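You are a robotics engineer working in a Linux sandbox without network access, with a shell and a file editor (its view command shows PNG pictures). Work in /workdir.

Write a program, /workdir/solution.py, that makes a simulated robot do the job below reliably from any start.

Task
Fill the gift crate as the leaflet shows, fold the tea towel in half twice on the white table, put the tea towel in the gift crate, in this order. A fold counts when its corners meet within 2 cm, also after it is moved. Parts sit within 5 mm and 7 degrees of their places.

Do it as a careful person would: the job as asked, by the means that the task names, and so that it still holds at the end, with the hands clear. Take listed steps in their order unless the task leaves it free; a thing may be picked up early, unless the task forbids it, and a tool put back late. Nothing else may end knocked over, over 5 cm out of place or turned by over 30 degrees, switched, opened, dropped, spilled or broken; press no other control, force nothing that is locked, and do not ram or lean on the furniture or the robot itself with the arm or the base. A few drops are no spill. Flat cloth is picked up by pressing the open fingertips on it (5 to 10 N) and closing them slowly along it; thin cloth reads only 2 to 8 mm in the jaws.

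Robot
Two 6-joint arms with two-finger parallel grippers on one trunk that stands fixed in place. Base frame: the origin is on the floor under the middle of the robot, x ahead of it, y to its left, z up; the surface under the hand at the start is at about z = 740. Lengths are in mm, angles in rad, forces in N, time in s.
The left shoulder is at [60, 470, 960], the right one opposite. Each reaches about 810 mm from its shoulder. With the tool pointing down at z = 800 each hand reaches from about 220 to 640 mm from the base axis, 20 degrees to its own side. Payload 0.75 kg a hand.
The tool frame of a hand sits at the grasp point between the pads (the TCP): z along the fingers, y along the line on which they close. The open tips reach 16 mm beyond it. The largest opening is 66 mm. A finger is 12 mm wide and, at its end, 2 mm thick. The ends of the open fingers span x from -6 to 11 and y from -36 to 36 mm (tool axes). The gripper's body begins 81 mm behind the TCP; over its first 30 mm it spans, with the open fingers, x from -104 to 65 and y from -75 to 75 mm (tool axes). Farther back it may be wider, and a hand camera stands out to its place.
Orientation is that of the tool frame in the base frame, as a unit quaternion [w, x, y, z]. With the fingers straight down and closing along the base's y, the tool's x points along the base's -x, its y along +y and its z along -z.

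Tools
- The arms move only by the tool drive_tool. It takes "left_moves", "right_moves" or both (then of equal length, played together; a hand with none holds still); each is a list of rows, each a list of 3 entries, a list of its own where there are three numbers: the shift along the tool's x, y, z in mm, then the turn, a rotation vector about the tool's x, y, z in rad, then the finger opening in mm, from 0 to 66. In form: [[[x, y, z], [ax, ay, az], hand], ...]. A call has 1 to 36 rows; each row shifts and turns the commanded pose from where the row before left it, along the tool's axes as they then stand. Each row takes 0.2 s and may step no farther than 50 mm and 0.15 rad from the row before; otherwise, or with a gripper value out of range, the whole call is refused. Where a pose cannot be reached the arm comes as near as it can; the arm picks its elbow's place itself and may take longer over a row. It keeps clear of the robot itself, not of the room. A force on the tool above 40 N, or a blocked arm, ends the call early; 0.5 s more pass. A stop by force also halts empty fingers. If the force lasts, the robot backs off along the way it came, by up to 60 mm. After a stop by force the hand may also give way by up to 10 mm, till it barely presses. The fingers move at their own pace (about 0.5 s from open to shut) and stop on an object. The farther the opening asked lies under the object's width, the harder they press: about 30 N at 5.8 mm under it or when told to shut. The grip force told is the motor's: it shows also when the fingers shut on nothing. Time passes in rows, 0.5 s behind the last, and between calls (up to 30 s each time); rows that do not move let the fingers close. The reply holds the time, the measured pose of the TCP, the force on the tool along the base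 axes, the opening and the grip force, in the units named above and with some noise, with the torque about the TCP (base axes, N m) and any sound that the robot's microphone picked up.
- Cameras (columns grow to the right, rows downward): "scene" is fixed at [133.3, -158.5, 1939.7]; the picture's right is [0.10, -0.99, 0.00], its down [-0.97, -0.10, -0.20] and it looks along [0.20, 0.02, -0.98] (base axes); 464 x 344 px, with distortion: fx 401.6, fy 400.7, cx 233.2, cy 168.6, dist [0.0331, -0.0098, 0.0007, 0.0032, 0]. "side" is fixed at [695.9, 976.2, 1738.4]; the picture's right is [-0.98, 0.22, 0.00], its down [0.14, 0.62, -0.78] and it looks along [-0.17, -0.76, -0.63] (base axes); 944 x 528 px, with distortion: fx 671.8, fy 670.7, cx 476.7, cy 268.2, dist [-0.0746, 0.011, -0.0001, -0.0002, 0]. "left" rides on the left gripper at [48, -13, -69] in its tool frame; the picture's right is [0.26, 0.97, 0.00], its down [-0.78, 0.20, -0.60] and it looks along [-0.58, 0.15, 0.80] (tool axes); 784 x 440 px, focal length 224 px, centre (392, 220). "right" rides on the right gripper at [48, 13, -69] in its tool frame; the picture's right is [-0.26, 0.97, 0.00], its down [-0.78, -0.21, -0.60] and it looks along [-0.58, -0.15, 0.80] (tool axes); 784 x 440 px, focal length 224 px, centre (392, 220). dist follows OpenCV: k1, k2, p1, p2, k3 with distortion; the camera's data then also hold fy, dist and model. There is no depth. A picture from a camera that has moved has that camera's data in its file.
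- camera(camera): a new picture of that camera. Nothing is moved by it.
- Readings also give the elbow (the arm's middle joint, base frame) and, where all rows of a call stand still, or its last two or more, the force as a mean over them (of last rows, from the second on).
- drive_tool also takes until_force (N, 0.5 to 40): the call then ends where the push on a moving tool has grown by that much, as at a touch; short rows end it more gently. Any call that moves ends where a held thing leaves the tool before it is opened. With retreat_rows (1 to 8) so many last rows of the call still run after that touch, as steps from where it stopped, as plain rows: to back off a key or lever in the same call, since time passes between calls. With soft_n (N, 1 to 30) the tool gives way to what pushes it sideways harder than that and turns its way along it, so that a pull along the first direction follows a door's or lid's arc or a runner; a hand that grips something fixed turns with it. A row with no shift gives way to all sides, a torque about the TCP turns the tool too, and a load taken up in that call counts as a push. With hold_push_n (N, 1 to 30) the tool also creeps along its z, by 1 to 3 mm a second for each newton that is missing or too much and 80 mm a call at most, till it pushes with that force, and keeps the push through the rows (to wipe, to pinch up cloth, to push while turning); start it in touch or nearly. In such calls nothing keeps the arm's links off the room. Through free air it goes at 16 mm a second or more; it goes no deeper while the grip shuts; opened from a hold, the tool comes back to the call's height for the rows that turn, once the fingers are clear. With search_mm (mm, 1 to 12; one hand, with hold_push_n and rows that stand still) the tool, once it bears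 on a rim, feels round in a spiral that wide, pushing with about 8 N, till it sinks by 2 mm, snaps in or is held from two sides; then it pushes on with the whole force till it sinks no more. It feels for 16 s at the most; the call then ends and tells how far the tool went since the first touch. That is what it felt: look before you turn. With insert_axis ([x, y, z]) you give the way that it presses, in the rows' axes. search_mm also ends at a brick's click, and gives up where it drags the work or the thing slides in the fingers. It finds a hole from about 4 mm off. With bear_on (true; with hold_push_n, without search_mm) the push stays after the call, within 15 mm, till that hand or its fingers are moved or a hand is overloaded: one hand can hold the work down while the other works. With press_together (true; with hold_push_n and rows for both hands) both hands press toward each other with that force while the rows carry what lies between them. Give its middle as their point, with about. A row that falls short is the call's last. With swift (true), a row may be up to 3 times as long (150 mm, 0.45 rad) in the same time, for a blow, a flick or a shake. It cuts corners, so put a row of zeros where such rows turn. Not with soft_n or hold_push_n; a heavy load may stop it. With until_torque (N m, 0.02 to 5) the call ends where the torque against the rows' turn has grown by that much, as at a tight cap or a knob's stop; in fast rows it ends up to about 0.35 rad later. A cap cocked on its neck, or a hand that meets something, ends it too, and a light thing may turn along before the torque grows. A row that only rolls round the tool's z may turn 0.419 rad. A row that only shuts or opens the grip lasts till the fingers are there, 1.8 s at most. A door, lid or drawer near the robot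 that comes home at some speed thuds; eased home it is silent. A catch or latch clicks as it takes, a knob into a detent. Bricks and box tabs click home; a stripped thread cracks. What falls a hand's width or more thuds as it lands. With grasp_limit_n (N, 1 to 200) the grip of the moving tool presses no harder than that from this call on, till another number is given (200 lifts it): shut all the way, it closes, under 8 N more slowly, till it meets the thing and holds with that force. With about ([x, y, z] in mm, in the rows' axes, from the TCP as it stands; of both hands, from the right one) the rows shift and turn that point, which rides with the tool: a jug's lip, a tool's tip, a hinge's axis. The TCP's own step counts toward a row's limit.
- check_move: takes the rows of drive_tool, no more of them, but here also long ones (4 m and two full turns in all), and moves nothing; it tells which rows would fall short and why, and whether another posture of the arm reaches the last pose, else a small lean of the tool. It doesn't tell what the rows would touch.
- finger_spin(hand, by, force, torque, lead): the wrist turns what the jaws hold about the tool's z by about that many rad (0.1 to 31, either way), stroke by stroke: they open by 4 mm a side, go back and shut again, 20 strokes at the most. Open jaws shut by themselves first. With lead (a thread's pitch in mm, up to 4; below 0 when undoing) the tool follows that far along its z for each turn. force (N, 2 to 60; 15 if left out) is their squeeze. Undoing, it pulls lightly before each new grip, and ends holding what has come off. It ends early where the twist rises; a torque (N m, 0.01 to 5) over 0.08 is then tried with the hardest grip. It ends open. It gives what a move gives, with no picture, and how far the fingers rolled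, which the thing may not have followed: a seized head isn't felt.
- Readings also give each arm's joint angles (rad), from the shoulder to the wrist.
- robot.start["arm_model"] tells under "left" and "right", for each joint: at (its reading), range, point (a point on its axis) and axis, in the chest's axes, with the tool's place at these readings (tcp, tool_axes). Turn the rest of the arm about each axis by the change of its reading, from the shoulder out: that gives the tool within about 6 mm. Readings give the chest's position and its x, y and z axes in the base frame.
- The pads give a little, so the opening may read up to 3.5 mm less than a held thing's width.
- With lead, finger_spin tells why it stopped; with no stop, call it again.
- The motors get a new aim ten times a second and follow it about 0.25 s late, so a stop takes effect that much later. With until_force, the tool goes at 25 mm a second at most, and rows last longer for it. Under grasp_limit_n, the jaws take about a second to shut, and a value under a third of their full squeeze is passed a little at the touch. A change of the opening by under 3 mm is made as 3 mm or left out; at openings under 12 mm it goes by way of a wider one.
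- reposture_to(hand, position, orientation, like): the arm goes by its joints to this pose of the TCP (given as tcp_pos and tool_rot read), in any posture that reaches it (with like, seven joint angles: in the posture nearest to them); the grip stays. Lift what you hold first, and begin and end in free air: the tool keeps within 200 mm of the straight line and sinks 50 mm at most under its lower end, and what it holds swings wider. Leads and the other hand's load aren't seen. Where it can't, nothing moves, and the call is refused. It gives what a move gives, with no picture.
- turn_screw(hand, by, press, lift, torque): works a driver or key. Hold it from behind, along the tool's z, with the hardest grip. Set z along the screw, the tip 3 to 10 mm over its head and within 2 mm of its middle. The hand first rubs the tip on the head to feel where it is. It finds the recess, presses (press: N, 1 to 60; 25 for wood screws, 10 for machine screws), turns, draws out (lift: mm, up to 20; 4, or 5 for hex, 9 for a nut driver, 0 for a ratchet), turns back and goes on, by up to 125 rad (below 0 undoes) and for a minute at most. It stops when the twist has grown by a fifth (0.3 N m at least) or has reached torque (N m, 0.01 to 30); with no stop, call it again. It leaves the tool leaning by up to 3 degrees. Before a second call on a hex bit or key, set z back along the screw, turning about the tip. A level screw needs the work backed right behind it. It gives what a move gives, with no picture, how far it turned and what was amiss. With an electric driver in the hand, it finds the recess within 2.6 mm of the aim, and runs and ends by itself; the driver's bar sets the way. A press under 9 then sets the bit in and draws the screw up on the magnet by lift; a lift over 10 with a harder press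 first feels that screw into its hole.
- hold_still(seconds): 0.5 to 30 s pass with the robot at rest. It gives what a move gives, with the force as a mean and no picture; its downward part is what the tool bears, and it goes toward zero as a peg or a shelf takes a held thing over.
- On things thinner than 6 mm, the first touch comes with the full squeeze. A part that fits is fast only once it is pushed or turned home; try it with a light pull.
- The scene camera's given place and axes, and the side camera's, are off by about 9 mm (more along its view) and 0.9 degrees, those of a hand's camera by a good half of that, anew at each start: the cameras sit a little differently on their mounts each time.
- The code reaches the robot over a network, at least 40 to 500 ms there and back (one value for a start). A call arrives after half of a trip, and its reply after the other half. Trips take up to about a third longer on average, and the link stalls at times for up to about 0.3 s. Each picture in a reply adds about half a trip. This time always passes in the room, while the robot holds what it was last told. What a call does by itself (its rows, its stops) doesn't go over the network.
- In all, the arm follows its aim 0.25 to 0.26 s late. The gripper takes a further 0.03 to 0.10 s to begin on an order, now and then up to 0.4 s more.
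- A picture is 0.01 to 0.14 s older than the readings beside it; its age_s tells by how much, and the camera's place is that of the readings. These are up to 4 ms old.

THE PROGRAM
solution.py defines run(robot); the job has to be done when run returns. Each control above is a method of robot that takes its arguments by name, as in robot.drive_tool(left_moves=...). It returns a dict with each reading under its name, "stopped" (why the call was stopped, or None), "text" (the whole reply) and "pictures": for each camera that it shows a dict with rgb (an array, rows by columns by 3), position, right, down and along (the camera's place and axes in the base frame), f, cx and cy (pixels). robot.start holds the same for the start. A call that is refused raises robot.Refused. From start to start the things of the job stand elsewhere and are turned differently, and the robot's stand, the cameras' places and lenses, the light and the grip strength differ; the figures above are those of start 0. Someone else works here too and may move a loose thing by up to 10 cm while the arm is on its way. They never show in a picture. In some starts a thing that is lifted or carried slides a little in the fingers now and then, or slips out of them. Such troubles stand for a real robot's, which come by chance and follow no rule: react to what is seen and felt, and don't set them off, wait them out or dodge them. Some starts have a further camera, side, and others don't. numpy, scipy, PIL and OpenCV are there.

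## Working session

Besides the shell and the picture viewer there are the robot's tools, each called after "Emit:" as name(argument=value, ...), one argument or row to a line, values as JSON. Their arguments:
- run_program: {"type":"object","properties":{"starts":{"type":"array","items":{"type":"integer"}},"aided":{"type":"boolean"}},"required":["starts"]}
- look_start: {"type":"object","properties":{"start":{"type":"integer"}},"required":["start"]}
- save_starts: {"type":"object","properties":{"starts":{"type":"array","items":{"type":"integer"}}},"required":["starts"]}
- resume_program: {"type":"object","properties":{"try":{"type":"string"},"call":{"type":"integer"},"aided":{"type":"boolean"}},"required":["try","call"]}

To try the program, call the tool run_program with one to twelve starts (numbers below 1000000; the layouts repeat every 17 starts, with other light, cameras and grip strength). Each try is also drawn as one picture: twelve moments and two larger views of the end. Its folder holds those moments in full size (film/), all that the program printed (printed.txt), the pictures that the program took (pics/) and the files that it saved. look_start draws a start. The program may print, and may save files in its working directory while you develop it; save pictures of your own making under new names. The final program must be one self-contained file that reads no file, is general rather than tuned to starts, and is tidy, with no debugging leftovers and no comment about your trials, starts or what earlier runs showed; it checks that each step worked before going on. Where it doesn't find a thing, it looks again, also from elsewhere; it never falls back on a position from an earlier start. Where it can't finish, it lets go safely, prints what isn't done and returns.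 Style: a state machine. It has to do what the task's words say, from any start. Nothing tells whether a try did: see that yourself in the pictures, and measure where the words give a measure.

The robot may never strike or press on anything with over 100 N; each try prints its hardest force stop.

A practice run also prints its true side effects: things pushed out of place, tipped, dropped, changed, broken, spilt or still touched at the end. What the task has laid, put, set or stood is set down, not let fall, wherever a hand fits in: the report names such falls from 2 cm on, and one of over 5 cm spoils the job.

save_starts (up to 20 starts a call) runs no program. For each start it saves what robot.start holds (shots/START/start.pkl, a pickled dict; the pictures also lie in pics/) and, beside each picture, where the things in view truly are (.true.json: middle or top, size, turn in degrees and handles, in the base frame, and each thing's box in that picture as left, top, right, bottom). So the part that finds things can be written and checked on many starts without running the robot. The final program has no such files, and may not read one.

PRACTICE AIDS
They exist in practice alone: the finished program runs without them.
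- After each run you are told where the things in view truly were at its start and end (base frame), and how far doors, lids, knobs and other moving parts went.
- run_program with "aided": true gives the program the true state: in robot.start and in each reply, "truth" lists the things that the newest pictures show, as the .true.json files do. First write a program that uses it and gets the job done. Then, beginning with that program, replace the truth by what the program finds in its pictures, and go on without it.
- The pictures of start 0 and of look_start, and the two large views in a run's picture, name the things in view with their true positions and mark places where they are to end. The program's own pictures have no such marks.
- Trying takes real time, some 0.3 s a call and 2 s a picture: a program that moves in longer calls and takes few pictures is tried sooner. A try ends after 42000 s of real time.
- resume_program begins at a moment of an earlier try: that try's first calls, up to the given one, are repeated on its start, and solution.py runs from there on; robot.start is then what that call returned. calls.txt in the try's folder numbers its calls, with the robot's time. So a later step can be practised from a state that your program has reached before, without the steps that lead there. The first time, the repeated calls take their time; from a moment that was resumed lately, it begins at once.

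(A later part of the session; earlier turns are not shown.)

```bash
cd /workdir; sed -n 1,500p src/i_towel*
```

```text
# --------------------------------------------------------------------------
# The tea towel. It is lifted by its corners so that its own weight straightens it.
# --------------------------------------------------------------------------

TOWEL_WIDTH, TOWEL_LENGTH = 300.0, 420.0
DIAGONAL = math.hypot(TOWEL_WIDTH, TOWEL_LENGTH)
NIP = vec(8, 0, 16.5)  # where the fingertips hold cloth, in the tool frame
AJAR = 36.0  # the usual opening before a pinch
CLOTH = 1.1  # the least opening that cloth gives
STRIPE = 18.0  # the width of the red and the white stripes that make the towel's checks

Corner = collections.namedtuple("Corner", "tip inward blunt", defaults=[0.0])
# The fingers meet at `point`. One of them may stand there from the start, while the other begins
# in the direction `away` from it, and `drop` lower: on the bare table, to push several layers up.
Pinch = collections.namedtuple("Pinch", "point yaws opening away drop thickest", defaults=[vec(0, 0, 0), 0.0, OPEN])
# Pinches of the left and the right hand, given along the two edges of a corner.
FLAT_PINCHES = Pinch(vec(21, 45, 0), [0], AJAR, -EY), Pinch(vec(45, 21, 0), [math.pi / 2], AJAR, -EX)
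# Pinches of two layers by the right hand, beside the loose corners and at the fold.
PEEL_PINCH = Pinch(vec(42, 40, 0), [math.pi], 52, -EY, 1.6, 6.5)
SPINE_PINCH = Pinch(vec(40, 30, 0), [math.pi / 2], 52, -EX, 1.6, 6.5)
FOURFOLD_BITE = 48.0
COMPARTMENT = vec(0, (Crate.SLOT - 3 - Crate.INNER) / 2, 0)  # the middle of the towel's place in the crate
SIDEWAYS = np.array([[-1.0, 0, 0], [0, 0, -1], [0, -1, 0]])  # a hand that points to the right, one finger above the other
CLAMP = vec(26, -24, 0)  # where such a hand takes a left corner by its faces
CLAMPED = vec(30, -28, 0)  # where its fingertips then are, seen from that corner
RESTARTS = 1  # how often the folding is begun anew because the corners do not meet


def tips(arm):
    return apply(arm.pose, NIP)


def tips_at(point, R):
    return pose(point - R @ NIP, R)


def opened(T, pinch, opening):
    """The pose of a hand at an opening, if its fingers meet at T."""
    away, point = np.sign(T[:3, 1] @ pinch.away) * T[:3, 1], apply(T, NIP)
    roll = rot(pinch.drop / max(opening, 18) * np.cross(UP, away))
    return tips_at(point + roll @ away * max(opening, 4) / 2, roll @ T[:3, :3])


def slanted(T, away):
    """The pose from which a corner that dangles from the fingers comes down on T pointing `away`."""
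    return tips_at(apply(T, NIP) + 7 * away + 8 * UP, rot(0.5 * np.cross(away, UP)) @ T[:3, :3])


def push(arm, T, force, slide):
    """How far beyond T to send a soft arm, so that it presses straight down while it slides.

    It is softer the farther it reaches, and digs in when it slides outward.
    """
    back = at_height(arm.shoulder - T[:3, 3], 0)
    depth = force * (norm(back) / 480) ** 2 * (1 + 0.5 * unit(back) @ slide / max(norm(slide), 1))
    return max(depth, 3) * (0.57 * unit(back) - UP)


def widened(pinch, extra):
    return pinch._replace(point=pinch.point + extra * (vec(1, 1, 0) - pinch.away), opening=pinch.opening + extra)


def at_corner(corner, pinch):
    yaw = heading(corner.inward) - math.pi / 4
    return pinch._replace(point=apply(level(corner.tip, yaw), pinch.point), yaws=np.add(pinch.yaws, yaw),
                          away=rot(yaw * UP) @ pinch.away)


def crossing(lines):
    """The point nearest to some lines, each given by two points, and how far the farthest passes from it."""
    across = [np.eye(3) - np.outer(unit(b - a), unit(b - a)) for a, b in lines]
    point = np.linalg.lstsq(sum(across), sum(M @ a for M, (a, _) in zip(across, lines)), rcond=None)[0]
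    return point, max(norm(M @ (point - a)) for M, (a, _) in zip(across, lines))


def corner_of(points, outward):
    """The corner of a patch that lies farthest in a direction: the tightest right angle around it."""
    tip = points[(points @ outward).argmax()]
    close = points[np.linalg.norm(points - tip, axis=1) < 60] - tip
    wedges = []
    for angle in heading(-close.mean(0)) + np.linspace(-0.5, 0.5, 41):
        normals = np.array([toward(angle - math.pi / 4), toward(angle + math.pi / 4)])
        apex = (close @ normals.T).max(0) @ normals
        wedges.append((norm(apex) + 5 * norm(toward(angle) + unit(close.mean(0))), apex, -toward(angle)))
    _, apex, inward = cheapest(wedges)
    return Corner(at_height(tip + apex * min(1, 6 / (norm(apex) + 1e-6)), TABLE), inward, norm(apex))


def checked_corner(view, corner, stripes, height, reach):
    """(doubt, corner) for the place within reach of a corner where the top layer's checks look as they do at a corner.

    The red `stripes` begin so far along the corner's right and left edge.
    """
    redness = 1 - np.exp(view.shades[..., 1] - view.shades[..., 0])
    checks = np.add.outer(*[np.float32((np.arange(44) + 0.5 - begin) % (2 * STRIPE) < STRIPE) for begin in stripes])
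    plan, options = floor_plan((0.5 - reach,) * 2, (reach + 44,) * 2, 1.0, height), []
    for turn in np.linspace(-0.24, 0.24, 13):
        frame = level(corner.tip, heading(corner.inward) - math.pi / 4 + turn)
        scores = cv2.matchTemplate(np.nan_to_num(view.read(redness, apply(frame, plan)), nan=0.35),
                                   cv2.GaussianBlur(checks, (0, 0), 1), cv2.TM_CCOEFF_NORMED)
        x, y = np.unravel_index(scores.argmax(), scores.shape)
        options.append((1 - scores.max(), corner._replace(tip=apply(frame, (x - reach, y - reach, 0)))))
    return cheapest(options)


def end_stripes(begins):
    """Where the red stripes begin at the left and the right corner of an end, given that across and along the towel on the left."""
    return begins, (begins[1], begins[0] + STRIPE)


def squared(left, right):
    """The two corners of an edge, each pointing as that edge demands."""
    along = unit(left.tip - right.tip)
    across = np.cross(along, UP) * np.sign(left.inward[0] + right.inward[0])
    return [corner._replace(inward=unit(across - side * along)) for corner, side in ((left, 1), (right, -1))]


def edge(middle, width, facing=1):
    """The left and right corner of an edge that faces the robot, or with `facing` -1 away from it."""
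    return [Corner(middle + side * width / 2 * EY, unit((facing, -side, 0))) for side in (1, -1)]


def lie_flat(corners):
    """Whether the corners of a short edge are sharp and as far apart as they should be."""
    return abs(norm(corners[0].tip - corners[1].tip) - TOWEL_WIDTH) < 22 and max(corner.blunt for corner in corners) < 19


def glide(paths, goals, step):
    """Extend paths in step with each other: the fingertips go straight while the wrists turn evenly."""
    rows = math.ceil(max(norm(gap(path.end, goals[path.arm]) * (1, 1, 1, 150, 150, 150)) for path in paths) / step + 0.01)
    return [path.glide(goals[path.arm], NIP, rows) for path in paths]


class Hands:
    """The two hands as they deal with cloth."""

    def __init__(self, bench):
        self.bench = bench
        self.left, self.right = bench.arms
        self.yaws = {}  # for each hand that holds the towel, how it is turned

    def obstacles(self):
        return [(ROOM, pose(-20 * UP)), (STAND, pose())] + self.bench.things()

    def hold_poses(self, arm, point, yaw, before, steady=None):
        """(cost, pose) for the ways to hold the fingertips at a point, if need be with a `steady` lean."""
        way = heading(point - arm.shoulder)
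        for lean, to, turn in itertools.product(np.arange(0, 1.45, 0.12), (way, way - 0.5, way + 0.5, yaw), (0, -0.4, 0.4)):
            T = tips_at(point, downward(yaw + turn, lean, to))
            tilt = abs(lean - 0.35) if steady is None else 8 * norm(T[:3, 2] - downward(yaw, steady)[:, 2])
            yield arm.strain(T) + tilt + 5 * abs(turn) + 2 * norm(gap(before, T)[3:]), T

    def pinch_poses(self, arm, pinch):
        """(cost, pose) for the ways to have the fingertips meet on the table, best at one of the pinch's yaws."""
        layers = max(pinch.drop, 0)
        for yaw, turn, lean in itertools.product(pinch.yaws, np.arange(-3, 4) * 0.2, np.arange(-0.36, 1, 0.12)):
            T = tips_at(pinch.point + (2 + layers / 2 + max(3 * lean, -9 * lean)) * UP, downward(yaw + turn, lean))
            above = shifted(opened(T, pinch, pinch.opening), 50 * UP)
            yield arm.strain(T) + arm.strain(above) / 3 + abs(lean - 0.4) + (layers + 3 * (lean < 0.1)) * abs(lean - 0.12) + 8 * turn ** 2, T

    def wedged(self, frame, point, opening=0.0, roll=0.0):
        """The pose of a hand that points into a frame from the left, as flat as it can, with its lower fingertip at a point."""
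        for pitch in np.arange(0.3, 1, 0.015):
            R = frame[:3, :3] @ rot(pitch * EX) @ SIDEWAYS @ rot(-roll * UP)
            T = pose(apply(frame, point) - R @ (TIP - np.sign(R[2, 1]) * opening / 2 * EY), R)
            if apply(T, PALM)[:, 2].min() > TABLE + 9 and clearance(hand(opening), T, self.bench.things(), 16) > 15:
                dbg('  wedged', np.round(point), round(pitch, 2), self.left.strain(T))  # DEV
                return T
        raise Trouble("the hand cannot get there")

    def choose(self, offers, before=None, opening=AJAR):
        """One pose from each arm's offers: the cheapest that keep clear of the room and of the other hand.

        The hands also keep clear of each other on their way from the poses `before`.
        """
        shape = hand(opening)
        obstacles = self.obstacles() + [(shape, shifted(arm.pose, -sink * UP))
                                        for arm in self.bench.arms if arm not in offers for sink in (0, 30, 60)]
        ranked = [sorted((option for option in offer if option[0] < math.inf), key=lambda option: option[0])
                  for offer in offers.values()]
        clear = [itertools.islice((option for option in options if clearance(shape, option[1], obstacles, 13) > 12), 40)
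                 for options in ranked]

        def apart(poses, share=0.0):
            first, *others = [nudged(T, share * gap(T, earlier)) for T, earlier in zip(poses, before or poses)]
            return clearance(shape, first, [(shape, T) for T in others])
        for choice in sorted(itertools.product(*clear), key=lambda choice: sum(cost for cost, _ in choice)):
            poses = [T for _, T in choice]
            if apart(poses) > 24 and min(apart(poses, 0.35), apart(poses, 0.65)) > 12:
                return dict(zip(offers, poses))
        raise Trouble("the hands cannot get there")

    def play(self, *paths):
        """Cloth that shifts in the fingers may stop a call, so go on for as long as they still feel it."""
        for _ in range(8):
            stopped = self.bench.run(*paths)
            if any(arm.width < CLOTH for arm in self.yaws):
                raise Trouble("it has left the fingers")
            if not stopped:
                return
            if "left the tool" not in stopped:
                break
        raise Trouble(stopped)

    def draw(self, *stops, step=28.0, rest=0, steady=None):
        """Take the hands that hold the towel through stops, each a point for every such hand, the left first."""
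        paths = [Path(arm) for arm in self.bench.arms if arm in self.yaws]
        for points in stops:
            begins = [apply(path.end, NIP) for path in paths]
            turns = [wrap(self.yaws[path.arm] + path.arm.outward * 0.7) - wrap(tool_yaw(path.end) + path.arm.outward * 0.7)
                     for path in paths]
            legs = math.ceil(max(*map(norm, np.subtract(points, begins) / 150), *map(abs, turns)) + 0.01)
            for left in np.linspace(1, 0, legs + 1)[1:]:
                offers = {path.arm: self.hold_poses(path.arm, point + left * (begin - point),
                                                    self.yaws[path.arm] - left * turn, path.end, steady)
                          for path, point, begin, turn in zip(paths, points, begins, turns)}
                glide(paths, self.choose(offers, [path.end for path in paths]), step)
        self.play(*(path.wait(rest) for path in paths))
        dbg('  drew', [path.arm.width for path in paths], *[tips(path.arm).round() for path in paths], '|', *own())  # DEV

    def aim(self, pinches):
        """For each arm, the pose at which its fingers meet in a pinch."""
        goals = self.choose({arm: self.pinch_poses(arm, pinch) for arm, pinch in pinches.items()})
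        dbg('  aim', *[(arm.side, apply(T, NIP).round(), round(tool_yaw(T) / DEG), round(math.acos(-T[2, 2]) / DEG)) for arm, T in goals.items()])  # DEV
        return goals

    def hover(self, poses, height=20.0, step=16.0):
        self.play(*glide([Path(arm) for arm in poses], {arm: shifted(T, height * UP) for arm, T in poses.items()}, step))

    def pressing(self, steps, force, approaches=None):
        """Come close to the cloth. Gives paths that press the fingertips on it and go through (pose, opening) steps."""
        self.hover({arm: stops[0][0] for arm, stops in steps.items()} | (approaches or {}))
        self.bench.settle(*steps, tries=1)
        paths = []
        for arm, stops in steps.items():
            poses = [T for T, _ in stops]
            pushes = [push(arm, T, force, slide) for T, slide in zip(poses, np.gradient([apply(T, NIP) for T in poses], axis=0))]
            paths.append(Path(arm).line(poses[0], 5).by(pushes[0], 5))
            for i, (T, opening) in enumerate(stops[1:], 1):
                paths[-1].open(opening).add(shifted(T, pushes[i] - i / len(stops) * UP))
        return paths

    def pinch(self, pinches, force=9.0, lift=30 * UP):
        """Pinch the cloth up. The hands that catch it are noted in `yaws`."""
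        goals = self.aim(pinches)
        steps = {}
        for arm, pinch in pinches.items():
            lead = -3 * (pinch.drop > 0) * pinch.away  # the bare table holds the outer finger back
            steps[arm] = [(shifted(opened(goals[arm], pinch, opening), lead * (1 - opening / pinch.opening)), opening)
                          for opening in (*np.arange(pinch.opening, 13, -4), 0)]
        for arm, ((T, opening), *_) in reversed(steps.items()):
            self.bench.go(arm, shifted(T, 55 * UP), opening)
        paths = self.pressing(steps, force)
        with contextlib.suppress(Trouble):  # thick cloth may push back too hard
            self.play(*paths)
        dbg('  pressed', *[(arm.width, arm.grasp, (tips(arm) - apply(T, NIP)).round(), round(arm.force[2])) for arm, T in goals.items()], *own())  # DEV
        # Fingers that the table has held back shut fully only on a new order.
        self.play(*(Path(arm).open(0).line(T, 10).open(4).wait(1).open(0).wait(1) for arm, T in goals.items()))
        for roll in (0.3, -0.3, 0.45):  # a crease that stands across the jaws props them open until it is tipped over
            propped = {arm: T for arm, T in goals.items() if arm.width > pinches[arm].thickest}
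            if propped: [self.bench.look(arm) for arm in propped]; dbg('  propped', roll, [arm.width for arm in goals])  # DEV
            self.play(*(Path(arm).open(arm.width + 10).wait(1).line(tips_at(apply(T, NIP) + UP, T[:3, :3] @ rot(roll * EX)), 20)
                        .open(0).wait(1).line(T, 20) for arm, T in propped.items()))
        self.play(*(Path(arm).by(lift, 10) for arm in goals))
        self.yaws.update({arm: tool_yaw(T) for arm, T in goals.items() if arm.width > CLOTH})
        [self.bench.look(arm) for arm in goals]; dbg('  lifted', [arm.width for arm in goals], *own())  # DEV

    def unpinch(self, pinches, dangling=False):
        """Set the cloth down and open the fingers: the inner one holds it, the outer one brushes the pinch flat."""
        goals = {arm: shifted(T, UP) for arm, T in self.aim(pinches).items()}
        approaches = {arm: slanted(T, pinches[arm].away) for arm, T in goals.items() if dangling}
        paths = self.pressing({arm: [(opened(goals[arm], pinch._replace(drop=-1), opening), opening)
                                     for opening in (0, *np.arange(14, pinch.opening + 4, 5))]
                               for arm, pinch in pinches.items()}, 3.0,
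                              {arm: T for arm, T in approaches.items() if arm.strain(shifted(T, 20 * UP)) < math.inf})
        self.yaws = {}
        self.play(*paths)
        [self.bench.look(arm) for arm in goals]; dbg('  opened', *[g6(gap(arm.goal, arm.pose)) for arm in goals], *own(), gaps())  # DEV
        self.play(*(Path(arm).by(24 * UP, 8).by(-50 * arm.goal[:3, 2], 25) for arm in goals))
        [self.bench.look(arm) for arm in goals]  # DEV

    def release(self, *arms):
        self.yaws = {arm: yaw for arm, yaw in self.yaws.items() if arm not in arms}
        away = {arm: unit(UP - 2 * arm.goal[:3, 2]) for arm in arms}
        self.play(*(Path(arm).open(AJAR).wait(1).by(24 * away[arm], 8).by(45 * away[arm], 25) for arm in arms))

    def pat(self, walks):
        """Chase the slack out of the cloth: each hand presses its shut fingertips on some points in turn."""
        paths = []
        for arm, points in walks.items():
            axis = np.cross(unit(at_height(points[0] - arm.shoulder, 0)), UP)
            R = min((rot(lean * axis) @ arm.goal[:3, :3] for lean in np.arange(0, 0.7, 0.1)),
                    key=lambda R: sum(arm.strain(tips_at(point + z * UP, R)) == math.inf for point in points for z in (0, 60)))
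            poses = [tips_at(point + 4 * UP, R) for point in points]
            paths.append(Path(arm).open(0).wait(2).line(pose(at_height(poses[0][:3, 3], arm.goal[2, 3]), R), 25))
            paths[-1].line(shifted(poses[0], 10 * UP), rows=4)
            for T in poses:
                paths[-1].add(shifted(T, 10 * UP)).add(shifted(T, push(arm, T, 4, 0 * UP))).wait(1).add(shifted(T, 12 * UP))
        self.play(*(path.by(45 * UP, 15) for path in paths))
        [self.bench.look(arm) for arm in walks]; dbg('  patted', *[arm.width for arm in walks], *own(), stack())  # DEV

    def shove(self, places, spots):
        """Slide the flat towel through some places, with each hand's fingertips pressed on a spot of it."""
        track = places[:1]
        for place in places[1:]:
            begin, way = track[-1], gap(track[-1], place)
            rows = math.ceil(norm(way * (1, 1, 1, 0, 0, 130)) / 11)
            track += [nudged(begin, way * (i + 1) / rows) for i in range(rows)]

        def touching(arm, place, spot, yaw):
            point = apply(place, spot)
            reach = at_height(point - arm.shoulder, 0)
            lean = (0.12 + 0.75 * ramp(norm(reach), 470, 730)) * unit(reach) - 0.3 * ramp(point[0], 310, 240) * EX
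            return tips_at(point, downward(heading(place[:3, 0]) + yaw, norm(lean), heading(lean)))

        def tours(arm, spot):
            for yaw in np.arange(16) * math.pi / 8:
                poses = [touching(arm, place, spot, yaw) for place in track]
                strain = max(map(arm.strain, poses))
                if strain < math.inf and all(clearance(hand(0), T, self.obstacles()) > 14 for T in poses):
                    yield strain, poses
        for (_, left), (_, right) in sorted(itertools.product(*map(tours, self.bench.arms, spots)),
                                            key=lambda pair: pair[0][0] + pair[1][0]):
            if all(clearance(hand(0), A, [(hand(0), B)]) > 24 for A, B in zip(left, right)):
                break
        else:
            raise Trouble("the hands cannot get there")
        steps = {self.left: [(T, 0) for T in left], self.right: [(T, 0) for T in right]}
        dbg('  shove', *[max(arm.strain(T) for T, _ in steps[arm]) for arm in steps], min(clearance(hand(0), A, [(hand(0), B)], 60) for (A, _), (B, _) in zip(*steps.values())))  # DEV
        for arm, stops in steps.items():
            self.bench.go(arm, shifted(stops[0][0], 55 * UP), 0)
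        self.play(*(path.line(steps[path.arm][-1][0], 10).by(50 * UP, 12) for path in self.pressing(steps, 4.0)))
        dbg('SHOVED', *own(), stack())  # DEV

    def stretch(self, most):
        """Move the hands apart until the cloth holds them back, or are `most` apart. Gives the length between them."""
        def apart(poses):
            return apply(poses[0], NIP) - apply(poses[1], NIP)
        lags = []
        while True:
            told = apart([arm.goal for arm in self.bench.arms])
            span = norm(apart([arm.pose for arm in self.bench.arms]))
            lags.append(norm(told) - span)
            if norm(told) > most - 5 or lags[-1] > min(lags) + 10:
                dbg('  stretch', span, np.round(lags), self.left.force, self.right.force, *own())  # DEV
                return span
            more = min(22, most - norm(told)) / 2
            self.play(*(Path(arm).by(arm.outward * more * unit(told)) for arm in self.bench.arms))

    def facing(self, arm, point, distance, aside, lean):
        """A pose with the fingertips some way before a point in the air, about `aside` from the arm's own way."""
        offers = []
        for turn, more in itertools.product((0, -0.2, 0.2, -0.4, 0.4), (0, -0.15, 0.15, -0.3, 0.3)):
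            way = heading(point - arm.shoulder) - arm.outward * aside + turn
            T = tips_at(point - distance * toward(way), downward(way, lean + more))
            offers.append((arm.strain(T) + 5 * abs(turn) + 5 * abs(more), T))
        return self.choose({arm: offers})[arm]

    def lowest_in(self, arm, guess):
        """The eye of a hand's camera, and the point beside a guess in whose line the towel's lowest corner hangs, or None."""
        view = self.bench.look(arm)
        rows, columns = np.nonzero(self.bench.towel_pixels(view))
        points = view.on_plane(np.c_[columns, rows], guess, at_height(guess - view.eye, 0))
        points = points[np.linalg.norm((points - guess)[:, :2], axis=1) < 150]
        if len(points) < 100:
            return None
        return view.eye, points[np.linalg.norm(points - points[points[:, 2].argmin()], axis=1) < 32].mean(0)

    def catch(self, holder, taker):
        """Take the lowest corner of the hanging towel, found from three sides. Tells whether that worked; None if it is too high."""
        bench, sights = self.bench, []
        point = at_height(tips(holder), TABLE + 170)
        for distance, rise, aside, lean in ((170, -20, 0, 0.8), (120, -50, -0.55, 0.8), (120, -50, 0.55, 0.8), (60, -8, 0.55, 1.2)):
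            bench.go(taker, self.facing(taker, point + rise * UP, distance, aside, lean), OPEN)
            sights.append(self.lowest_in(taker, point))
            if sights[-1] is None:
                return None if len(sights) == 1 else False
            point, miss = crossing(sights[-3:]) if len(sights) > 1 else (sights[0][1], 0)
            if norm((point - tips(holder))[:2]) > 150 or point[2] < TABLE + 60:
                return False
            if len(sights) == 1 and point[2] > TABLE + 260:
                return None
        dbg('  lowest', point.round(), miss, 'true', (min(own(), key=lambda c: c[2]) - point).round())  # DEV
        T = backed(tips_at(point, taker.goal[:3, :3]), -12)
        if miss > 15 or taker.strain(T) == math.inf:
            return False
        self.play(Path(taker).line(T, 15))
        bench.settle(taker, within=3, tries=1)
        self.play(Path(taker).open(0).wait(1))
        bench.look(taker); dbg('  caught', taker.width, *own())  # DEV
        if taker.width < CLOTH:
            self.play(Path(taker).open(OPEN).line(backed(T, 80), 30))
            return False
        self.yaws[taker] = tool_yaw(T)
        return True


class Folder(Hands):
    def __init__(self, bench):
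        super().__init__(bench)
        self.site = None  # the middle of the line on which the corners are to lie, along the table's near edge
        self.swaps = self.flips = self.hangs = 0  # how often it has changed hands, changed ends and been hung up again
        self.peels = self.refolds = 0  # how often the folded towel's corners have been lifted, and the first fold undone
        self.span = None  # the length of cloth between the hands
        self.corners = None  # the two near corners of the towel where it lies, the left first
        self.pinches = {}  # for each hand that has pinched a flat corner, how
        self.stripes = None  # where the red stripes begin at the corner that the left hand has pinched
        self.place = None  # the pose of the folded towel's middle, with x pointing from its corners to the last fold
        self.leading = None  # the way from there to the edge that is held
        self.restarts, self.uneven, self.stowed = 0, False, False

    def abreast(self, x, y, height, apart=None):
        return [self.site + (x, y + side * (apart or self.span) / 2, height) for side in (1, -1)]

    def farthest(self, x, y):
        """How far, up to x, both hands can go beyond the site."""
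        x = min(x, 580 - self.site[0])
        while max(norm((point - arm.shoulder)[:2]) for arm, point in zip(self.bench.arms, self.abreast(x, y, 0))) > 700:
            x -= 10
        return x

    def patch(self, view):
        points = self.bench.towel_points(view)
        if len(points) < 300:
            raise Trouble("the towel is not to be seen")
        return points

    def corner_in(self, view, expected, reach=110.0, height=2.0):
        """The corner that a view shows near an expected one, and whether all around its tip is in sight."""
        points = self.bench.towel_points(view, near(pose(expected.tip), reach + 12), 1.0, TABLE + height)
        if len(points) < 300:
            return expected, False
        found = corner_of(points, -expected.inward)
        around = found.tip + [6 * toward(angle) for angle in range(6)]
        clear = view.shows(around).all() and abs(found.tip - expected.tip).max() < reach
        blur = 1.3 * norm(found.tip - view.eye) / view.focal[0]
        found = found._replace(tip=found.tip + blur * found.inward)
        dbg('  corner', view.arm and view.arm.side, clear, found.tip[:2].round(), round(heading(found.inward) / DEG), round(found.blunt), 'true', (min(own(), key=lambda c: norm(c - found.tip)) - found.tip).round())  # DEV
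        return found, clear

    def view_corner(self, arm, corner, reach=110.0):
        """Look closely for the corner that is expected to lie like this one. Gives the view and the corner."""
        seen = corner
        for distance in (200, 300, 220):
            view = self.bench.peek(arm, seen.tip, distance, lean=0.2)
            seen, clear = self.corner_in(view, Corner(seen.tip, corner.inward), reach)
            if clear:
                return view, seen
        raise Trouble("a corner is not to be seen")

    def find_corner(self, arm, corner, reach=110.0):
        return self.view_corner(arm, corner, reach)[1]

    def look_down(self, arm, corner):
        self.bench.go(arm, overhead(arm, corner.tip + 40 * corner.inward, 200), OPEN)
        return self.bench.look(arm)

    def choose_site(self):
        """Choose where to fold. Gives how far the crate has to go to the right for that."""
        bench = self.bench
        x, crate = bench.edges[0] + 40, apply(bench.crate, CRATE.points)[:, 1].max()
        others = np.vstack([apply(bench.fixtures[model], model.points) for model in (HOLDER, BLOCK)])[:, :2]

        def cost(y):
            room = np.linalg.norm(others - (x + 130, y), axis=1).min()
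            return abs(y) / 100 + 2 * ramp(room, 245, 195) ** 2 + 20 * ramp(room, 200, 100) + (crate > y - 215)
        y = min(range(-110, 90, 10), key=cost)
        self.site = vec(x, y, TABLE)
        dbg('site', self.site, np.linalg.norm(others - (x + 130, y), axis=1).min(), crate)  # DEV
        return crate - (y - 235) if crate > y - 215 else 0

    def lift_towel(self):
        """Take the heap by the part that sticks out most."""
        bench = self.bench
        bench.park()
        middle = self.patch(bench.look()).mean(0)
        arm = self.left if middle[1] > 0 else self.right
        self.swaps, self.flips, self.hangs, self.refolds, self.pinches = 0, 0, 0, 0, {}
        for attempt in range(4):
            points = self.patch(bench.peek(arm, middle - 30 * EX, 330, lean=0.05))
            middle = points.mean(0)
            bench.heap = []
            if abs(apply(inv(bench.crate), middle)[:2]).max() < Crate.INNER:
                self.unstow(arm, middle, attempt)
            else:
                room = at_floor(bench.free_space(bench.things()), points)
                end = points[np.argmax(np.linalg.norm(points - middle, axis=1) + 3 * np.minimum(room, 25)
                                       - 0.3 * np.linalg.norm(points - arm.shoulder, axis=1))]
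                inward = unit(points[np.linalg.norm(points - end, axis=1) < 50].mean(0) - end)
                self.pinch({arm: Pinch(at_height(end, TABLE) + (26 + 8 * attempt) * inward, range(6), 40 + 8 * attempt)},
                           4 + 2 * attempt)
                if self.yaws:
                    self.draw([at_height(middle, TABLE + 220)], step=35)
            if self.yaws:
                return State.TAKE_DIAGONAL
        raise Trouble("the fingers do not catch it")

    def unstow(self, arm, middle, attempt):
```

```bash
cd /workdir; sed -n 500,972p src/i_towel*
```

```text
    def unstow(self, arm, middle, attempt):
        """Lift the towel straight out of the crate."""
        bench = self.bench
        for part in bench.parts:
            part.checked = False
        middle = (middle + apply(bench.crate, COMPARTMENT)) / 2
        self.pinch({arm: Pinch(at_height(middle, TABLE + Crate.FLOOR + 4), range(6), 44 + 6 * attempt)}, 6 + 2 * attempt)
        if self.yaws:
            self.draw([at_height(middle, TABLE + 340)], [vec(380, middle[1] + 70, TABLE + 520)], step=16)

    def take_diagonal(self):
        """Let the towel hang from one hand and take its lowest corner with the other, until they hold a diagonal."""
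        bench = self.bench
        (holder,) = self.yaws
        taker, x, y = bench.other(holder), 360 - self.site[0], 50 - self.site[1]
        height, self.swaps = DIAGONAL + 80, self.swaps + 1
        for yaw in (1, 2.3, -0.3, 1.7, 0.4, 1) * (self.swaps < 6):
            self.yaws[holder] = -holder.outward * yaw
            self.draw([self.site + (x, y, height)], step=35, rest=3)
            caught = self.catch(holder, taker)
            if caught:
                break
            height = max(height - 130 * (caught is None), 330)
        else:
            raise Trouble("the fingers do not catch it")
        self.draw(self.abreast(x, y, 330, min(norm(tips(holder) - tips(taker)) - 25, DIAGONAL - 95)), step=35)
        self.span = self.stretch(DIAGONAL - 55) - 15
        if self.span > TOWEL_LENGTH - 30 and (taker is self.right or self.swaps > 1):
            return State.TAKE_EDGE
        return self.pass_to(taker, x, y, 280)

    def let_down(self, y, hanging):
        """Let the end of the towel down in front of the table."""
        gap_x = max(-110, 180 - self.site[0])
        for x, z, step, rest in ((0, 45, 32, 0), (gap_x, 40, 14, 4), (gap_x, -45, 20, 0)):
            left, right = self.abreast(x, y, hanging + z)
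            left[0] = max(left[0], 180 + 90 * ramp(left[1], 300, 400))  # clear of its own shoulder
            self.draw([left, right], step=step, rest=rest)

    def lay(self, y, hanging):
        """Draw the towel over the table's edge, so that its end trails flat. Gives a view from above."""
        far = self.farthest(0.8 * hanging, y)
        height = hanging * (math.sqrt(0.02 + 1.35 * (1 - far / hanging)) - 0.14)
        self.let_down(y, hanging)
        self.draw(self.abreast(20, y, height), self.abreast(far, y, height), step=22)
        for _ in range(3):
            view = self.bench.look()
            lack = self.site[0] - np.percentile(self.patch(view)[:, 0], 0.2)
            dbg('  laid', far, height, lack)  # DEV
            if lack < 20 or height > hanging - 70:
                break
            height += min(lack, 45)
            self.draw(self.abreast(far, y, height), step=15)
        return view

    def find_end(self, view):
        """Find the corners of the end that trails over the table. Tells whether they lie flat."""
        x = np.percentile(self.patch(view)[:, 0], 3)
        seen = [self.corner_in(view, corner) for corner in edge(vec(x, *self.site[1:]), TOWEL_WIDTH)]
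        (left, left_clear), (right, right_clear) = seen
        if left_clear and not right_clear:
            right = Corner(left.tip + TOWEL_WIDTH * toward(heading(left.inward) - math.pi / 4), EX)
        elif right_clear and not left_clear:
            left = Corner(right.tip + TOWEL_WIDTH * toward(heading(right.inward) + math.pi / 4), EX)
        self.corners = squared(left, right)
        return lie_flat(self.corners)

    def take_edge(self):
        """Held along its diagonal, the towel trails its other two corners over the table. Pinch the right one."""
        y = self.span / 2 - 130
        points = self.patch(self.lay(y, TOWEL_WIDTH * TOWEL_LENGTH / DIAGONAL))
        inward = unit((1, 0.4, 0))
        peak = Corner(points[(points @ inward).argmin()], inward)
        self.draw([vec(tips(self.left)[0], self.site[1] + 175, TABLE + 45), tips(self.right)])
        self.release(self.left)
        for extra in (0, 6, 12):
            peak = self.find_corner(self.left, Corner(peak.tip, inward), 60)
            yaws = heading(peak.inward) + vec(-135, -45, 45, 135) * DEG
            self.pinch({self.left: Pinch(peak.tip + (33 + extra) * peak.inward, yaws, 34 + extra)})
            if self.left in self.yaws:
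                break
        else:
            raise Trouble("the fingers do not catch it")
        self.yaws = {self.left: max(-1.6, self.yaws[self.left] - 0.8), self.right: 0.9}
        self.draw([at_height(tips(arm), TABLE + 200) for arm in self.bench.arms], self.abreast(100, 0, TOWEL_LENGTH - 10, 205))
        self.span = self.stretch(TOWEL_WIDTH - 30) - 10
        return State.SPREAD if self.span > TOWEL_WIDTH - 85 else self.hang_again()

    def hang_again(self):
        """The towel is twisted or held by a long edge: let it hang from the left hand's corner alone."""
        self.hangs += 1
        if self.hangs > 3:
            raise Trouble("it does not lie flat")
        self.draw(self.abreast(80, 0, TOWEL_LENGTH - 20), step=35)
        self.swaps, self.flips, self.pinches = 0, 0, {}
        return self.pass_to(self.left, 80, 0, 330)

    def pass_to(self, keeper, x, y, height):
        """Raise the hand that keeps the towel, and let the other one go."""
        other, slope = self.bench.other(keeper), self.span / 2.2 * unit((0, 1, keeper.outward))
        self.draw([self.site + (x, y, height) + side * slope for side in (1, -1)], step=35)
        self.release(other)
        self.bench.withdraw(other, vec(0, 120 * other.outward, 40), 40)
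        return State.TAKE_DIAGONAL

    def spread(self):
        """Lay the towel's lower end down. Unless all four corners are fit for the fold, take it by that end next."""
        if self.find_end(self.lay(0, TOWEL_LENGTH - 45)) and self.pinches:
            return State.FIRST_FOLD
        left, right = (corner.tip for corner in self.corners)
        self.flips += 1
        if self.flips > 3 or abs(norm(left - right) - TOWEL_WIDTH + 30) > 70 or (left + right)[0] / 2 > self.site[0] + 120:
            return self.hang_again()
        far = self.farthest(240, 0)
        self.draw(self.abreast(far, 0, 70), self.abreast(far - 35, 0, 22))
        self.release(*self.bench.arms)
        return State.TAKE_END

    def take_corners(self, corners, pinches):
        """Pinch the two corners of an edge, with a wider bite where that fails, and note how they are held."""
        for extra in (0, 3, 6):
            todo = {}
            for arm, corner, pinch in zip(self.bench.arms, corners, pinches):
                if arm not in self.yaws:
                    self.pinches[arm] = widened(pinch, extra)
                    todo[arm] = at_corner(self.find_corner(arm, corner, 60) if extra else corner, self.pinches[arm])
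            self.pinch(todo)
            for arm in todo.keys() & self.yaws.keys():
                self.pinches[arm] = self.pinches[arm]._replace(yaws=self.pinches[arm].yaws + (self.yaws[arm] - todo[arm].yaws))
            if len(self.yaws) == 2:
                self.span = norm(tips(self.left) - tips(self.right))
                return
        raise Trouble("the fingers do not catch it")

    def meeting(self, corners, short=0.0):
        """The pinches that put the held corners on these, or `short` of them."""
        shift = short * unit(corners[0].inward + corners[1].inward)
        return {arm: at_corner(corner._replace(tip=corner.tip + shift), self.pinches[arm])
                for arm, corner in zip(self.bench.arms, corners)}

    def take_end(self):
        """Pinch the near corners, placed by their checks, and lift the towel by them."""
        views, corners = zip(*map(self.view_corner, self.bench.arms, self.corners))
        corners, options = squared(*corners), []
        for begins in itertools.product((6, 24), (12, 30)):
            doubts, found = zip(*(checked_corner(*each, 2, 7) for each in zip(views, corners, end_stripes(begins))))
            options.append((np.mean(doubts), vec(*begins), found, doubts))
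        doubt, self.stripes, found, doubts = cheapest(options)
        dbg('  checks', self.stripes, vec(*doubts), sorted(round(o[0], 2) for o in options)[1], *[(a.tip - b.tip)[:2].round() for a, b in zip(found, corners)], 'true', *[(min(own(), key=lambda c: norm(c - f.tip)) - f.tip).round() for f in found])  # DEV
        flat = lie_flat(corners) and max(doubts) < 0.3 + 0.1 * self.flips
        return self.lift_end(squared(*found) if flat else corners, flat)

    def lift_end(self, corners, flat):
        self.take_corners(corners, FLAT_PINCHES)
        if not flat:
            self.pinches = {}
        self.draw(self.abreast(90, 0, 250), self.abreast(80, 0, TOWEL_LENGTH), step=32)
        return State.SPREAD

    def follow_corners(self, patterns=(None, None)):
        """Look with both hands at the corners that lie under them. Gives how far the left one has moved."""
        before, found = self.corners, []
        for arm, corner, stripes in zip(self.bench.arms, before, patterns):
            view = self.bench.look(arm)
            close, clear = self.corner_in(view, corner, 22)
            doubt, checked = (1, None) if stripes is None else checked_corner(view, corner, stripes, 2, 16)
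            if checked: dbg('  checks', arm.side, doubt, 'true', (min(own(), key=lambda c: norm(c - checked.tip)) - checked.tip).round())  # DEV
            found.append(checked if doubt < 0.3 else close if clear else corner)
        self.corners = squared(*found)
        return self.corners[0].tip - before[0].tip

    def measure_fold(self, size):
        """See from above that the folded towel has its size, and where it lies."""
        self.bench.park()
        middle, sides, angle = cv2.minAreaRect(self.patch(self.bench.look())[:, :2].astype(np.float32))
        dbg('FOLDED', np.round(sorted(sides)), *own(), stack())  # DEV
        if abs(np.subtract(sorted(sides), size) - 5).max() > 28:
            raise Trouble("the fold is not even")
        yaw = heading(self.place[:3, 0])
        self.place = level((*middle, TABLE), yaw + wrap(angle * DEG - yaw, math.pi / 2))

    def over(self, short, height):
        """Where the hands are on their way to the corners that lie."""
        return [pinch.point + height * UP for pinch in self.meeting(self.corners, short).values()]

    def first_fold(self):
        behind = (tips(self.left) - self.over(0, 0)[0])[0]
        self.draw(self.over(min(behind, 165), 125), self.over(60, 55), step=18)
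        self.hover(self.aim(self.meeting(self.corners, 18)), 32)
        self.follow_corners(end_stripes(self.stripes + (0, STRIPE)))
        # The cloth gathers between the hands. Some of that is of use on the right, where the second fold evens it out.
        left, right = self.corners
        pinches = self.meeting([left._replace(tip=left.tip + 7 * unit(left.tip - right.tip)), right], -1)
        self.unpinch(pinches, dangling=True)
        dbg('F1 unpinched', stack())  # DEV
        self.pat({arm: [pinch.point + along * pinch.away for along in (5, 15, 25, 35)] for arm, pinch in pinches.items()})
        return State.CHECK_FIRST

    def check_first(self):
        """See that both corners lie flat on those below them. If not, lift them again."""
        bench, tops, even = self.bench, [], True
        for arm, corner, stripes in zip(bench.arms, self.corners, end_stripes(self.stripes)):
            bench.make_way(bench.other(arm), pose(corner.tip + 100 * UP), 450)
            view = self.look_down(arm, corner)
            doubt, top = checked_corner(view, corner, stripes, 6, 18)
            outline, _ = self.corner_in(view, corner, 40, 4)
            off = top.tip - corner.tip - 2 * arm.outward * EY
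            dbg('CHECK1', arm.side, doubt, off[:2].round(), (outline.tip - corner.tip)[:2].round(), stack())  # DEV
            even &= doubt < 0.27 and norm(off) < 13 + self.refolds and norm(outline.tip - corner.tip) < 18 + self.refolds
            tops.append(top if doubt < 0.27 else corner._replace(tip=corner.tip + 12 * corner.inward))
        even |= lenient(self)  # DEV
        if even:
            self.place = self.placed(TOWEL_LENGTH / 2)
            self.measure_fold((TOWEL_LENGTH / 2, TOWEL_WIDTH))
            return State.TURN_TOWEL
        self.refolds, self.flips = self.refolds + 1, 0
        if self.refolds > 3:
            raise Trouble("the corners do not meet")
        return self.lift_end(squared(*tops), False)

    def placed(self, depth):
        """The pose of the towel's middle, with x pointing from its corners to the last fold."""
        left, right = self.corners
        ahead = unit(left.inward + right.inward)
        return level((left.tip + right.tip + depth * ahead) / 2, heading(ahead))

    def find_edge(self, middle, width, facing):
        return squared(*(self.find_corner(arm, corner, 70) for arm, corner in zip(self.bench.arms, edge(middle, width, facing))))

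    def turn_towel(self):
        """Give the folded towel a quarter turn on the table, so that its loose corners lie on the left."""
        pivot, middle = self.site + 130 * EX, vec(max(self.site[0] - 5, 278) + TOWEL_WIDTH / 2, self.site[1] - 40, TABLE)
        places = [self.place, level(pivot, -0.4), level(pivot, -1.1)]
        for _ in range(3):
            self.shove([*places, level(middle, -1.63)], [vec(-70, 90, 4), vec(70, -90, 4)])
            self.corners = self.find_edge(middle - TOWEL_WIDTH / 2 * EX, TOWEL_LENGTH / 2, 1)
            places = [self.placed(TOWEL_WIDTH) @ level((0, 0, 0), -math.pi / 2)]
            if min(corner.tip[0] for corner in self.corners) > 255 and abs(heading(places[0][:3, 1])) < 0.25:
                break
        self.peels = 0
        return State.PEEL_CORNERS

    def corner_frame(self, facing):
        """A level frame at the left corner, with x pointing along the towel and away from the robot."""
        left, right = self.corners
        return level(left.tip, heading(facing * (left.inward + right.inward)))

    def peel_corners(self):
        """Lift both layers of the near edge, bring the left hand before the gap, and see that the table is bare there."""
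        bench, left, right, frame = self.bench, self.left, self.right, self.corner_frame(1)
        ahead, out = frame[:3, 0], frame[:3, 1]
        if self.peels > 3:
            raise Trouble("the fingers do not catch both layers")
        pinch = at_corner(self.corners[0], widened(PEEL_PINCH, 2 * self.peels))
        self.peels += 1
        bench.move(bench.aside(left))
        note(self, frame, 'FLAT', cams=[None])  # DEV
        self.pinch({right: pinch}, lift=15 * ahead + 30 * UP)
        if self.yaws:
            self.play(Path(right).line(tips_at(pinch.point + 30 * ahead + 55 * UP, downward(self.yaws[right], 0.5)), 12))
            beside = self.wedged(frame, (44, 20, 6), OPEN, -0.5)
            bench.go(left, shifted(beside, 30 * UP + 40 * out), OPEN)
            self.play(Path(left).line(shifted(beside, 4 * UP), 16).by(-10 * out, 5))
            bench.settle(left, tries=1)
            covered = bench.on_towel(bench.look(left), apply(frame, floor_plan((4, -30), (22, -10), 2.0, 2))).mean()
            note(self, frame, 'LIFTED', covered, cams=[None])  # DEV
            if covered < 0.4:
                return State.CLAMP_CORNERS
            self.drop_edge(frame)
        return self.peel_again()

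    def drop_edge(self, frame):
        """Let the right hand lay the edge that it has peeled up back in its place."""
        arm, ahead = self.right, frame[:3, 0]
        low = shifted(arm.goal, -25 * ahead + (TABLE + 31 - apply(arm.goal, NIP)[2]) * UP)
        self.play(Path(arm).line(shifted(low, 5 * ahead + 16 * UP), 8).line(low, 8))
        self.yaws = {}
        self.play(Path(arm).open(18).wait(2).by(-20 * low[:3, 2] - 6 * frame[:3, 1], 7).by(-70 * low[:3, 2], 25))

    def withdraw_left(self):
        """Draw the left hand's fingers out sideways, from between the layers or from under them. The upper one opens."""
        arm = self.left
        out, opening = -unit(at_height(arm.goal[:3, 2], 0)), max(arm.opening, 14)
        self.yaws.pop(arm, None)
        path = Path(arm).open(opening).line(shifted(arm.goal, max(opening - arm.width, 4) / 2 * UP), rows=2)
        path.line(reachable(arm, path.end, 38 * out), 6)
        self.play(path.line(reachable(arm, path.end, 40 * out + 50 * UP), 20))

    def peel_again(self):
        if tips(self.left)[2] < TABLE + 80:
            self.withdraw_left()
            self.bench.move(self.bench.aside(self.left))
        self.corners = squared(*(self.find_corner(self.right, corner, 70) for corner in self.corners))
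        return State.PEEL_CORNERS

    def corners_clamped(self, frame):
        """Whether the right hand's camera shows cloth sticking out of the left hand's fingers."""
        view, grid = self.bench.peek(self.right, frame[:3, 3] + 20 * UP, 200, lean=0.5), floor_plan((-70, 0), (10, 70), 1.0, 0)
        jaws = self.left.pose @ pose(TIP, SIDEWAYS.T)
        points = grid[self.bench.on_towel(view, apply(jaws, grid))]
        if len(points) > 9: dbg('  clamp', len(points), -np.percentile(points[:, 0], 1), -np.percentile(points[:, 1], 99), 'true', *[tuple((-c).round()) for c in apply(inv(jaws), own() + (3, -2, 0)) if norm(c) < 100])  # DEV
        return len(points) >= 60

    def clamp_corners(self):
        """Take the two loose corners by their faces, so that they cannot shift, and then pinch the fold."""
        left, right, frame = self.left, self.right, self.corner_frame(1)
        self.play(Path(left).line(self.wedged(frame, (44, CLAMP[1], 7), OPEN, -0.5), 10).by(5 * UP))
        self.drop_edge(frame)
        note(self, frame, 'DROPPED', cams=[left])  # DEV
        path = Path(left).line(self.wedged(frame, CLAMP + 12 * UP, OPEN), 7)
        for opening in (52, 40, 30, 21, 13, 0):
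            path.open(opening).add(self.wedged(frame, CLAMP + 12 * UP, opening))
        self.play(path.wait(1))
        note(self, frame, 'CLAMPED', cams=[left])  # DEV
        if left.width < CLOTH or not self.corners_clamped(frame):
            return self.peel_again()
        self.yaws[left] = 0.0
        self.take_corners([None, self.find_corner(right, self.corners[1], 60)], [None, SPINE_PINCH])
        self.span = (tips(left) - tips(right)) @ frame[:3, 1]
        note(self, frame, 'SPINE', self.span, cams=[None])  # DEV
        return State.SECOND_FOLD

    def far_corners(self):
        view = self.bench.look()
        middle = vec(np.percentile(self.patch(view)[:, 0], 99), (tips(self.left) + tips(self.right))[1] / 2, TABLE)
        return squared(*(self.corner_in(view, corner, 50)[0] for corner in edge(middle, TOWEL_LENGTH / 2, -1)))

    def turn_over(self, facing, bite, *stops, step=12.0):
        """Carry the held edge through stops: how far short of the corners, how high, and how far the left hand has rolled."""
        left, right, frame = self.left, self.right, self.corner_frame(facing)
        paths, y = [Path(left), Path(right)], CLAMPED[1] - (facing < 0) * 2
        for short, height, roll in stops:
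            T = self.wedged(frame, ((CLAMPED[0] + short) * facing, y, height), 0, roll)
            point = apply(frame, ((bite + short) * facing, y - self.span, height))
            offers = {left: [(left.strain(T), T)], right: self.hold_poses(right, point, self.yaws[right], paths[1].end, 0.3)}
            glide(paths, self.choose(offers, [path.end for path in paths], 4), step)
        self.play(*paths)
        return frame

    def set_edge(self, bite):
        frame = self.turn_over(-1, bite, (0, 17, math.pi), step=7)
        self.bench.settle(*self.bench.arms, tries=1)
        note(self, frame, 'set', cams=[None])  # DEV
        return frame

    def second_fold(self):
        """Draw the towel nearer, which shows how much of it the right hand has taken in, and fold it away from the robot."""
        bench, right = self.bench, self.right
        frame = self.turn_over(1, SPINE_PINCH.point[0], (-15, 45, 0.25), (max(-42, 248 - self.corners[0].tip[0]), 112, 0.9))
        note(self, frame, 'RAISED', cams=[self.left])  # DEV
        self.corners = self.far_corners()
        dbg('F2 dist', [round(norm((c.tip - tips(a))[:2])) for a, c in zip(self.bench.arms, self.corners)])  # DEV
        bite = np.clip(252 - norm((self.corners[1].tip - tips(right))[:2]), 22, 55)
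        frame = self.turn_over(-1, bite, (115, 108, 1.7), (52, 62, 2.5), (16, 28, 3.0))
        self.follow_corners()
        note(self, frame, 'HOVER', cams=[None])  # DEV
        frame = self.set_edge(bite)
        if norm(self.follow_corners()) > 4:  # the lower half may slide ahead as the upper one comes down
            with contextlib.suppress(Trouble):
                frame = self.set_edge(bite)
                self.follow_corners()
        note(self, frame, 'SET', self.corners[0].tip - frame[:3, 3], cams=[None])  # DEV
        # The right hand pushes the roll in its fingers over, and pats it flat while the left one still holds the corners.
        ahead, (loose, spine) = frame[:3, 0], self.corners
        self.yaws.pop(right)
        self.play(Path(right).by(-4 * UP).open(30).by(10 * ahead, 7).by(18 * ahead + 14 * UP, 9).by(55 * UP, 20))
        self.pat({right: [spine.tip + along * ahead + 25 * spine.inward for along in range(-60, -10, 12)]})
        self.withdraw_left()
        note(self, frame, 'LEFT OFF', cams=[self.left])  # DEV
        self.place = self.placed(TOWEL_WIDTH / 2)
        second_pat(self, frame)  # DEV
        return State.CHECK_SECOND

    def check_stack(self, arm, height):
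        """See that the top one of the folded towel's four corners lies flat and leaves little of the others to be seen."""
        corner = Corner(apply(self.place, (-TOWEL_WIDTH / 4, -TOWEL_LENGTH / 4, 0)), self.place[:3, :3] @ unit((1, 1, 0)))
        view = self.look_down(arm, corner)
        outline = self.corner_in(view, corner, 45, height - 4)[0]._replace(inward=corner.inward)
        doubt, top = checked_corner(view, outline._replace(tip=outline.tip + 10 * corner.inward), self.stripes + STRIPE, height, 18)
        dbg('CHECK2', doubt, 'top', apply(inv(self.place), top.tip)[:2].round(), 'outline', apply(inv(self.place), outline.tip)[:2].round(), round(outline.blunt), 'ref', apply(inv(self.place), self.corners[0].tip)[:2].round(), 'true', *layers(self.place), stack())  # DEV
        self.uneven = doubt > 0.22 or norm(top.tip - outline.tip) > 15
        if lenient(self, self.uneven): return  # DEV
        if self.uneven and self.restarts < RESTARTS:
            self.restarts += 1
            raise Trouble("the corners do not meet")

    def check_second(self):
        self.measure_fold((TOWEL_WIDTH / 2, TOWEL_LENGTH / 2))
        self.check_stack(self.left, 12)
        return State.TAKE_FOLDED

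    def entry(self):
        """The way into the crate, and the towel's length along it if it is to fit."""
        crate = self.bench.crate
        turn = max(QUARTERS, key=lambda turn: -(crate @ turn)[1, 0])
        return (crate @ turn)[:3, 0], (TOWEL_LENGTH if abs(turn[0, 0]) > 0.5 else TOWEL_WIDTH) / 2

    def take_folded(self):
        """Take all four layers at the middle of the folded edge that is to go first."""
        bench, arm = self.bench, self.right
        bench.follow_crate()
        place, (way, length) = self.place, self.entry()
        self.leading, skew = (place[:3, 1], 0.3) if length > TOWEL_WIDTH / 2 else (place[:3, 0], 0)
        turn = wrap(heading(way) - heading(self.leading))
        if abs(turn) > 0.5:  # towed round such a bend, the layers would shift
            self.place = level(place[:3, 3], heading(place[:3, 0]) + turn)
            self.shove([place, self.place], [vec(-42, -72, 8), vec(42, 72, 8)])
            return State.CHECK_SECOND
        brink = place[:3, 3] + length / 2 * self.leading
        points = bench.towel_points(bench.peek(arm, brink, 200, lean=0.2), near(pose(brink), 60), 1.0, TABLE + 5) - brink
        beyond = points[abs(points @ np.cross(UP, self.leading)) < 25] @ self.leading
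        if len(beyond) < 300 or beyond.max() > 45:
            raise Trouble("it is not where it was")
        brink += np.percentile(beyond, 99) * self.leading
        dbg('  brink', brink.round(), np.percentile(beyond, 99))  # DEV
        away = rot(skew * UP) @ self.leading
        self.pinch({arm: Pinch(brink - FOURFOLD_BITE * self.leading, [heading(away) + math.pi / 2], 64, away, 3.0)})
        if not self.yaws:
            raise Trouble("the fingers do not catch it")
        return State.STOW

    def stow(self):
        """Tow the towel over the table and the crate's rim, so that its layers stay on each other."""
        bench, arm = self.bench, self.right
        way, length = self.entry()
        over_jars = way @ bench.crate[:3, 1] < -0.5
        middle = apply(bench.crate, COMPARTMENT + 14 * over_jars * EX)
        height, bar = (Crate.RIM + 23 * over_jars + length / 6) * UP, 0.65 * (length - FOURFOLD_BITE)
        skew, lean = self.yaws[arm] - heading(self.leading), math.acos(-arm.goal[2, 2])

        # The towel follows the hand like a trailer, whose axle is to come in line before the crate.
        ends = [at_height(tips(arm), TABLE) - bar * self.leading, middle - 180 * way]
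        axle = CubicHermiteSpline([0, 1], ends, norm(ends[1] - ends[0]) * np.array([self.leading, way]))
        for share in (0.15, 0.4, 0.7, 1):
            ahead = unit(axle(share, 1))
            self.yaws[arm] = heading(ahead) + skew
            self.draw([axle(share) + bar * ahead + min(1, 0.6 + share) * height], step=14, steady=lean)
            bench.look(arm); dbg('TOW', stack())  # DEV
        end = middle + (length / 2 - FOURFOLD_BITE + 6) * way
        self.draw([end - 14 * way + height], step=12, steady=lean)
        bench.look(arm); dbg('IN', *apply(inv(bench.crate), own()).round(), stack())  # DEV
        self.unpinch({arm: Pinch(end + (Crate.FLOOR + 4) * UP, [self.yaws[arm]], 40, way)})
        dbg('STOWED', *apply(inv(bench.crate), own()).round(), stack())  # DEV
        self.place = level(middle, heading(self.place[:3, 0]) + heading(way) - heading(self.leading))
        return State.CHECK_STOWED

    def check_stowed(self):
        """See that the towel lies in its compartment, with its corners still together."""
        bench = self.bench
        bench.park()
        points = apply(inv(bench.crate), bench.towel_points(bench.look(), z=TABLE + 20))
        dbg('stowed', len(points), np.percentile(points, (1, 99), axis=0)[:, :2].round().tolist())  # DEV
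        if len(points) < 300 or np.mean(abs(points[:, :2]).max(1) > Crate.INNER + 10) > 0.03:
            raise Trouble("it does not lie within the crate")
        self.check_stack(self.right, 18)
        again(self)  # DEV
        self.stowed = True
        return State.NEXT_PART

    def rescue_towel(self):
        """Put down what the hands still hold, and begin anew."""
        if tips(self.left)[2] < TABLE + 130 and self.left.goal[2, 2] > -0.8:
            self.withdraw_left()
        self.yaws = {arm: yaw for arm, yaw in self.yaws.items() if arm.width > CLOTH}
        for arm in self.bench.arms:
            if arm not in self.yaws:
                self.release(arm)
                self.bench.move(self.bench.aside(arm))
        if self.yaws:
            apart = 140 if len(self.yaws) > 1 else 1
            self.draw(*(self.abreast(x, -30, z, apart)[:len(self.yaws)] for x, z in ((170, 400), (150, 250), (40, 45))))
            self.release(*self.yaws)
        return State.LIFT_TOWEL
```

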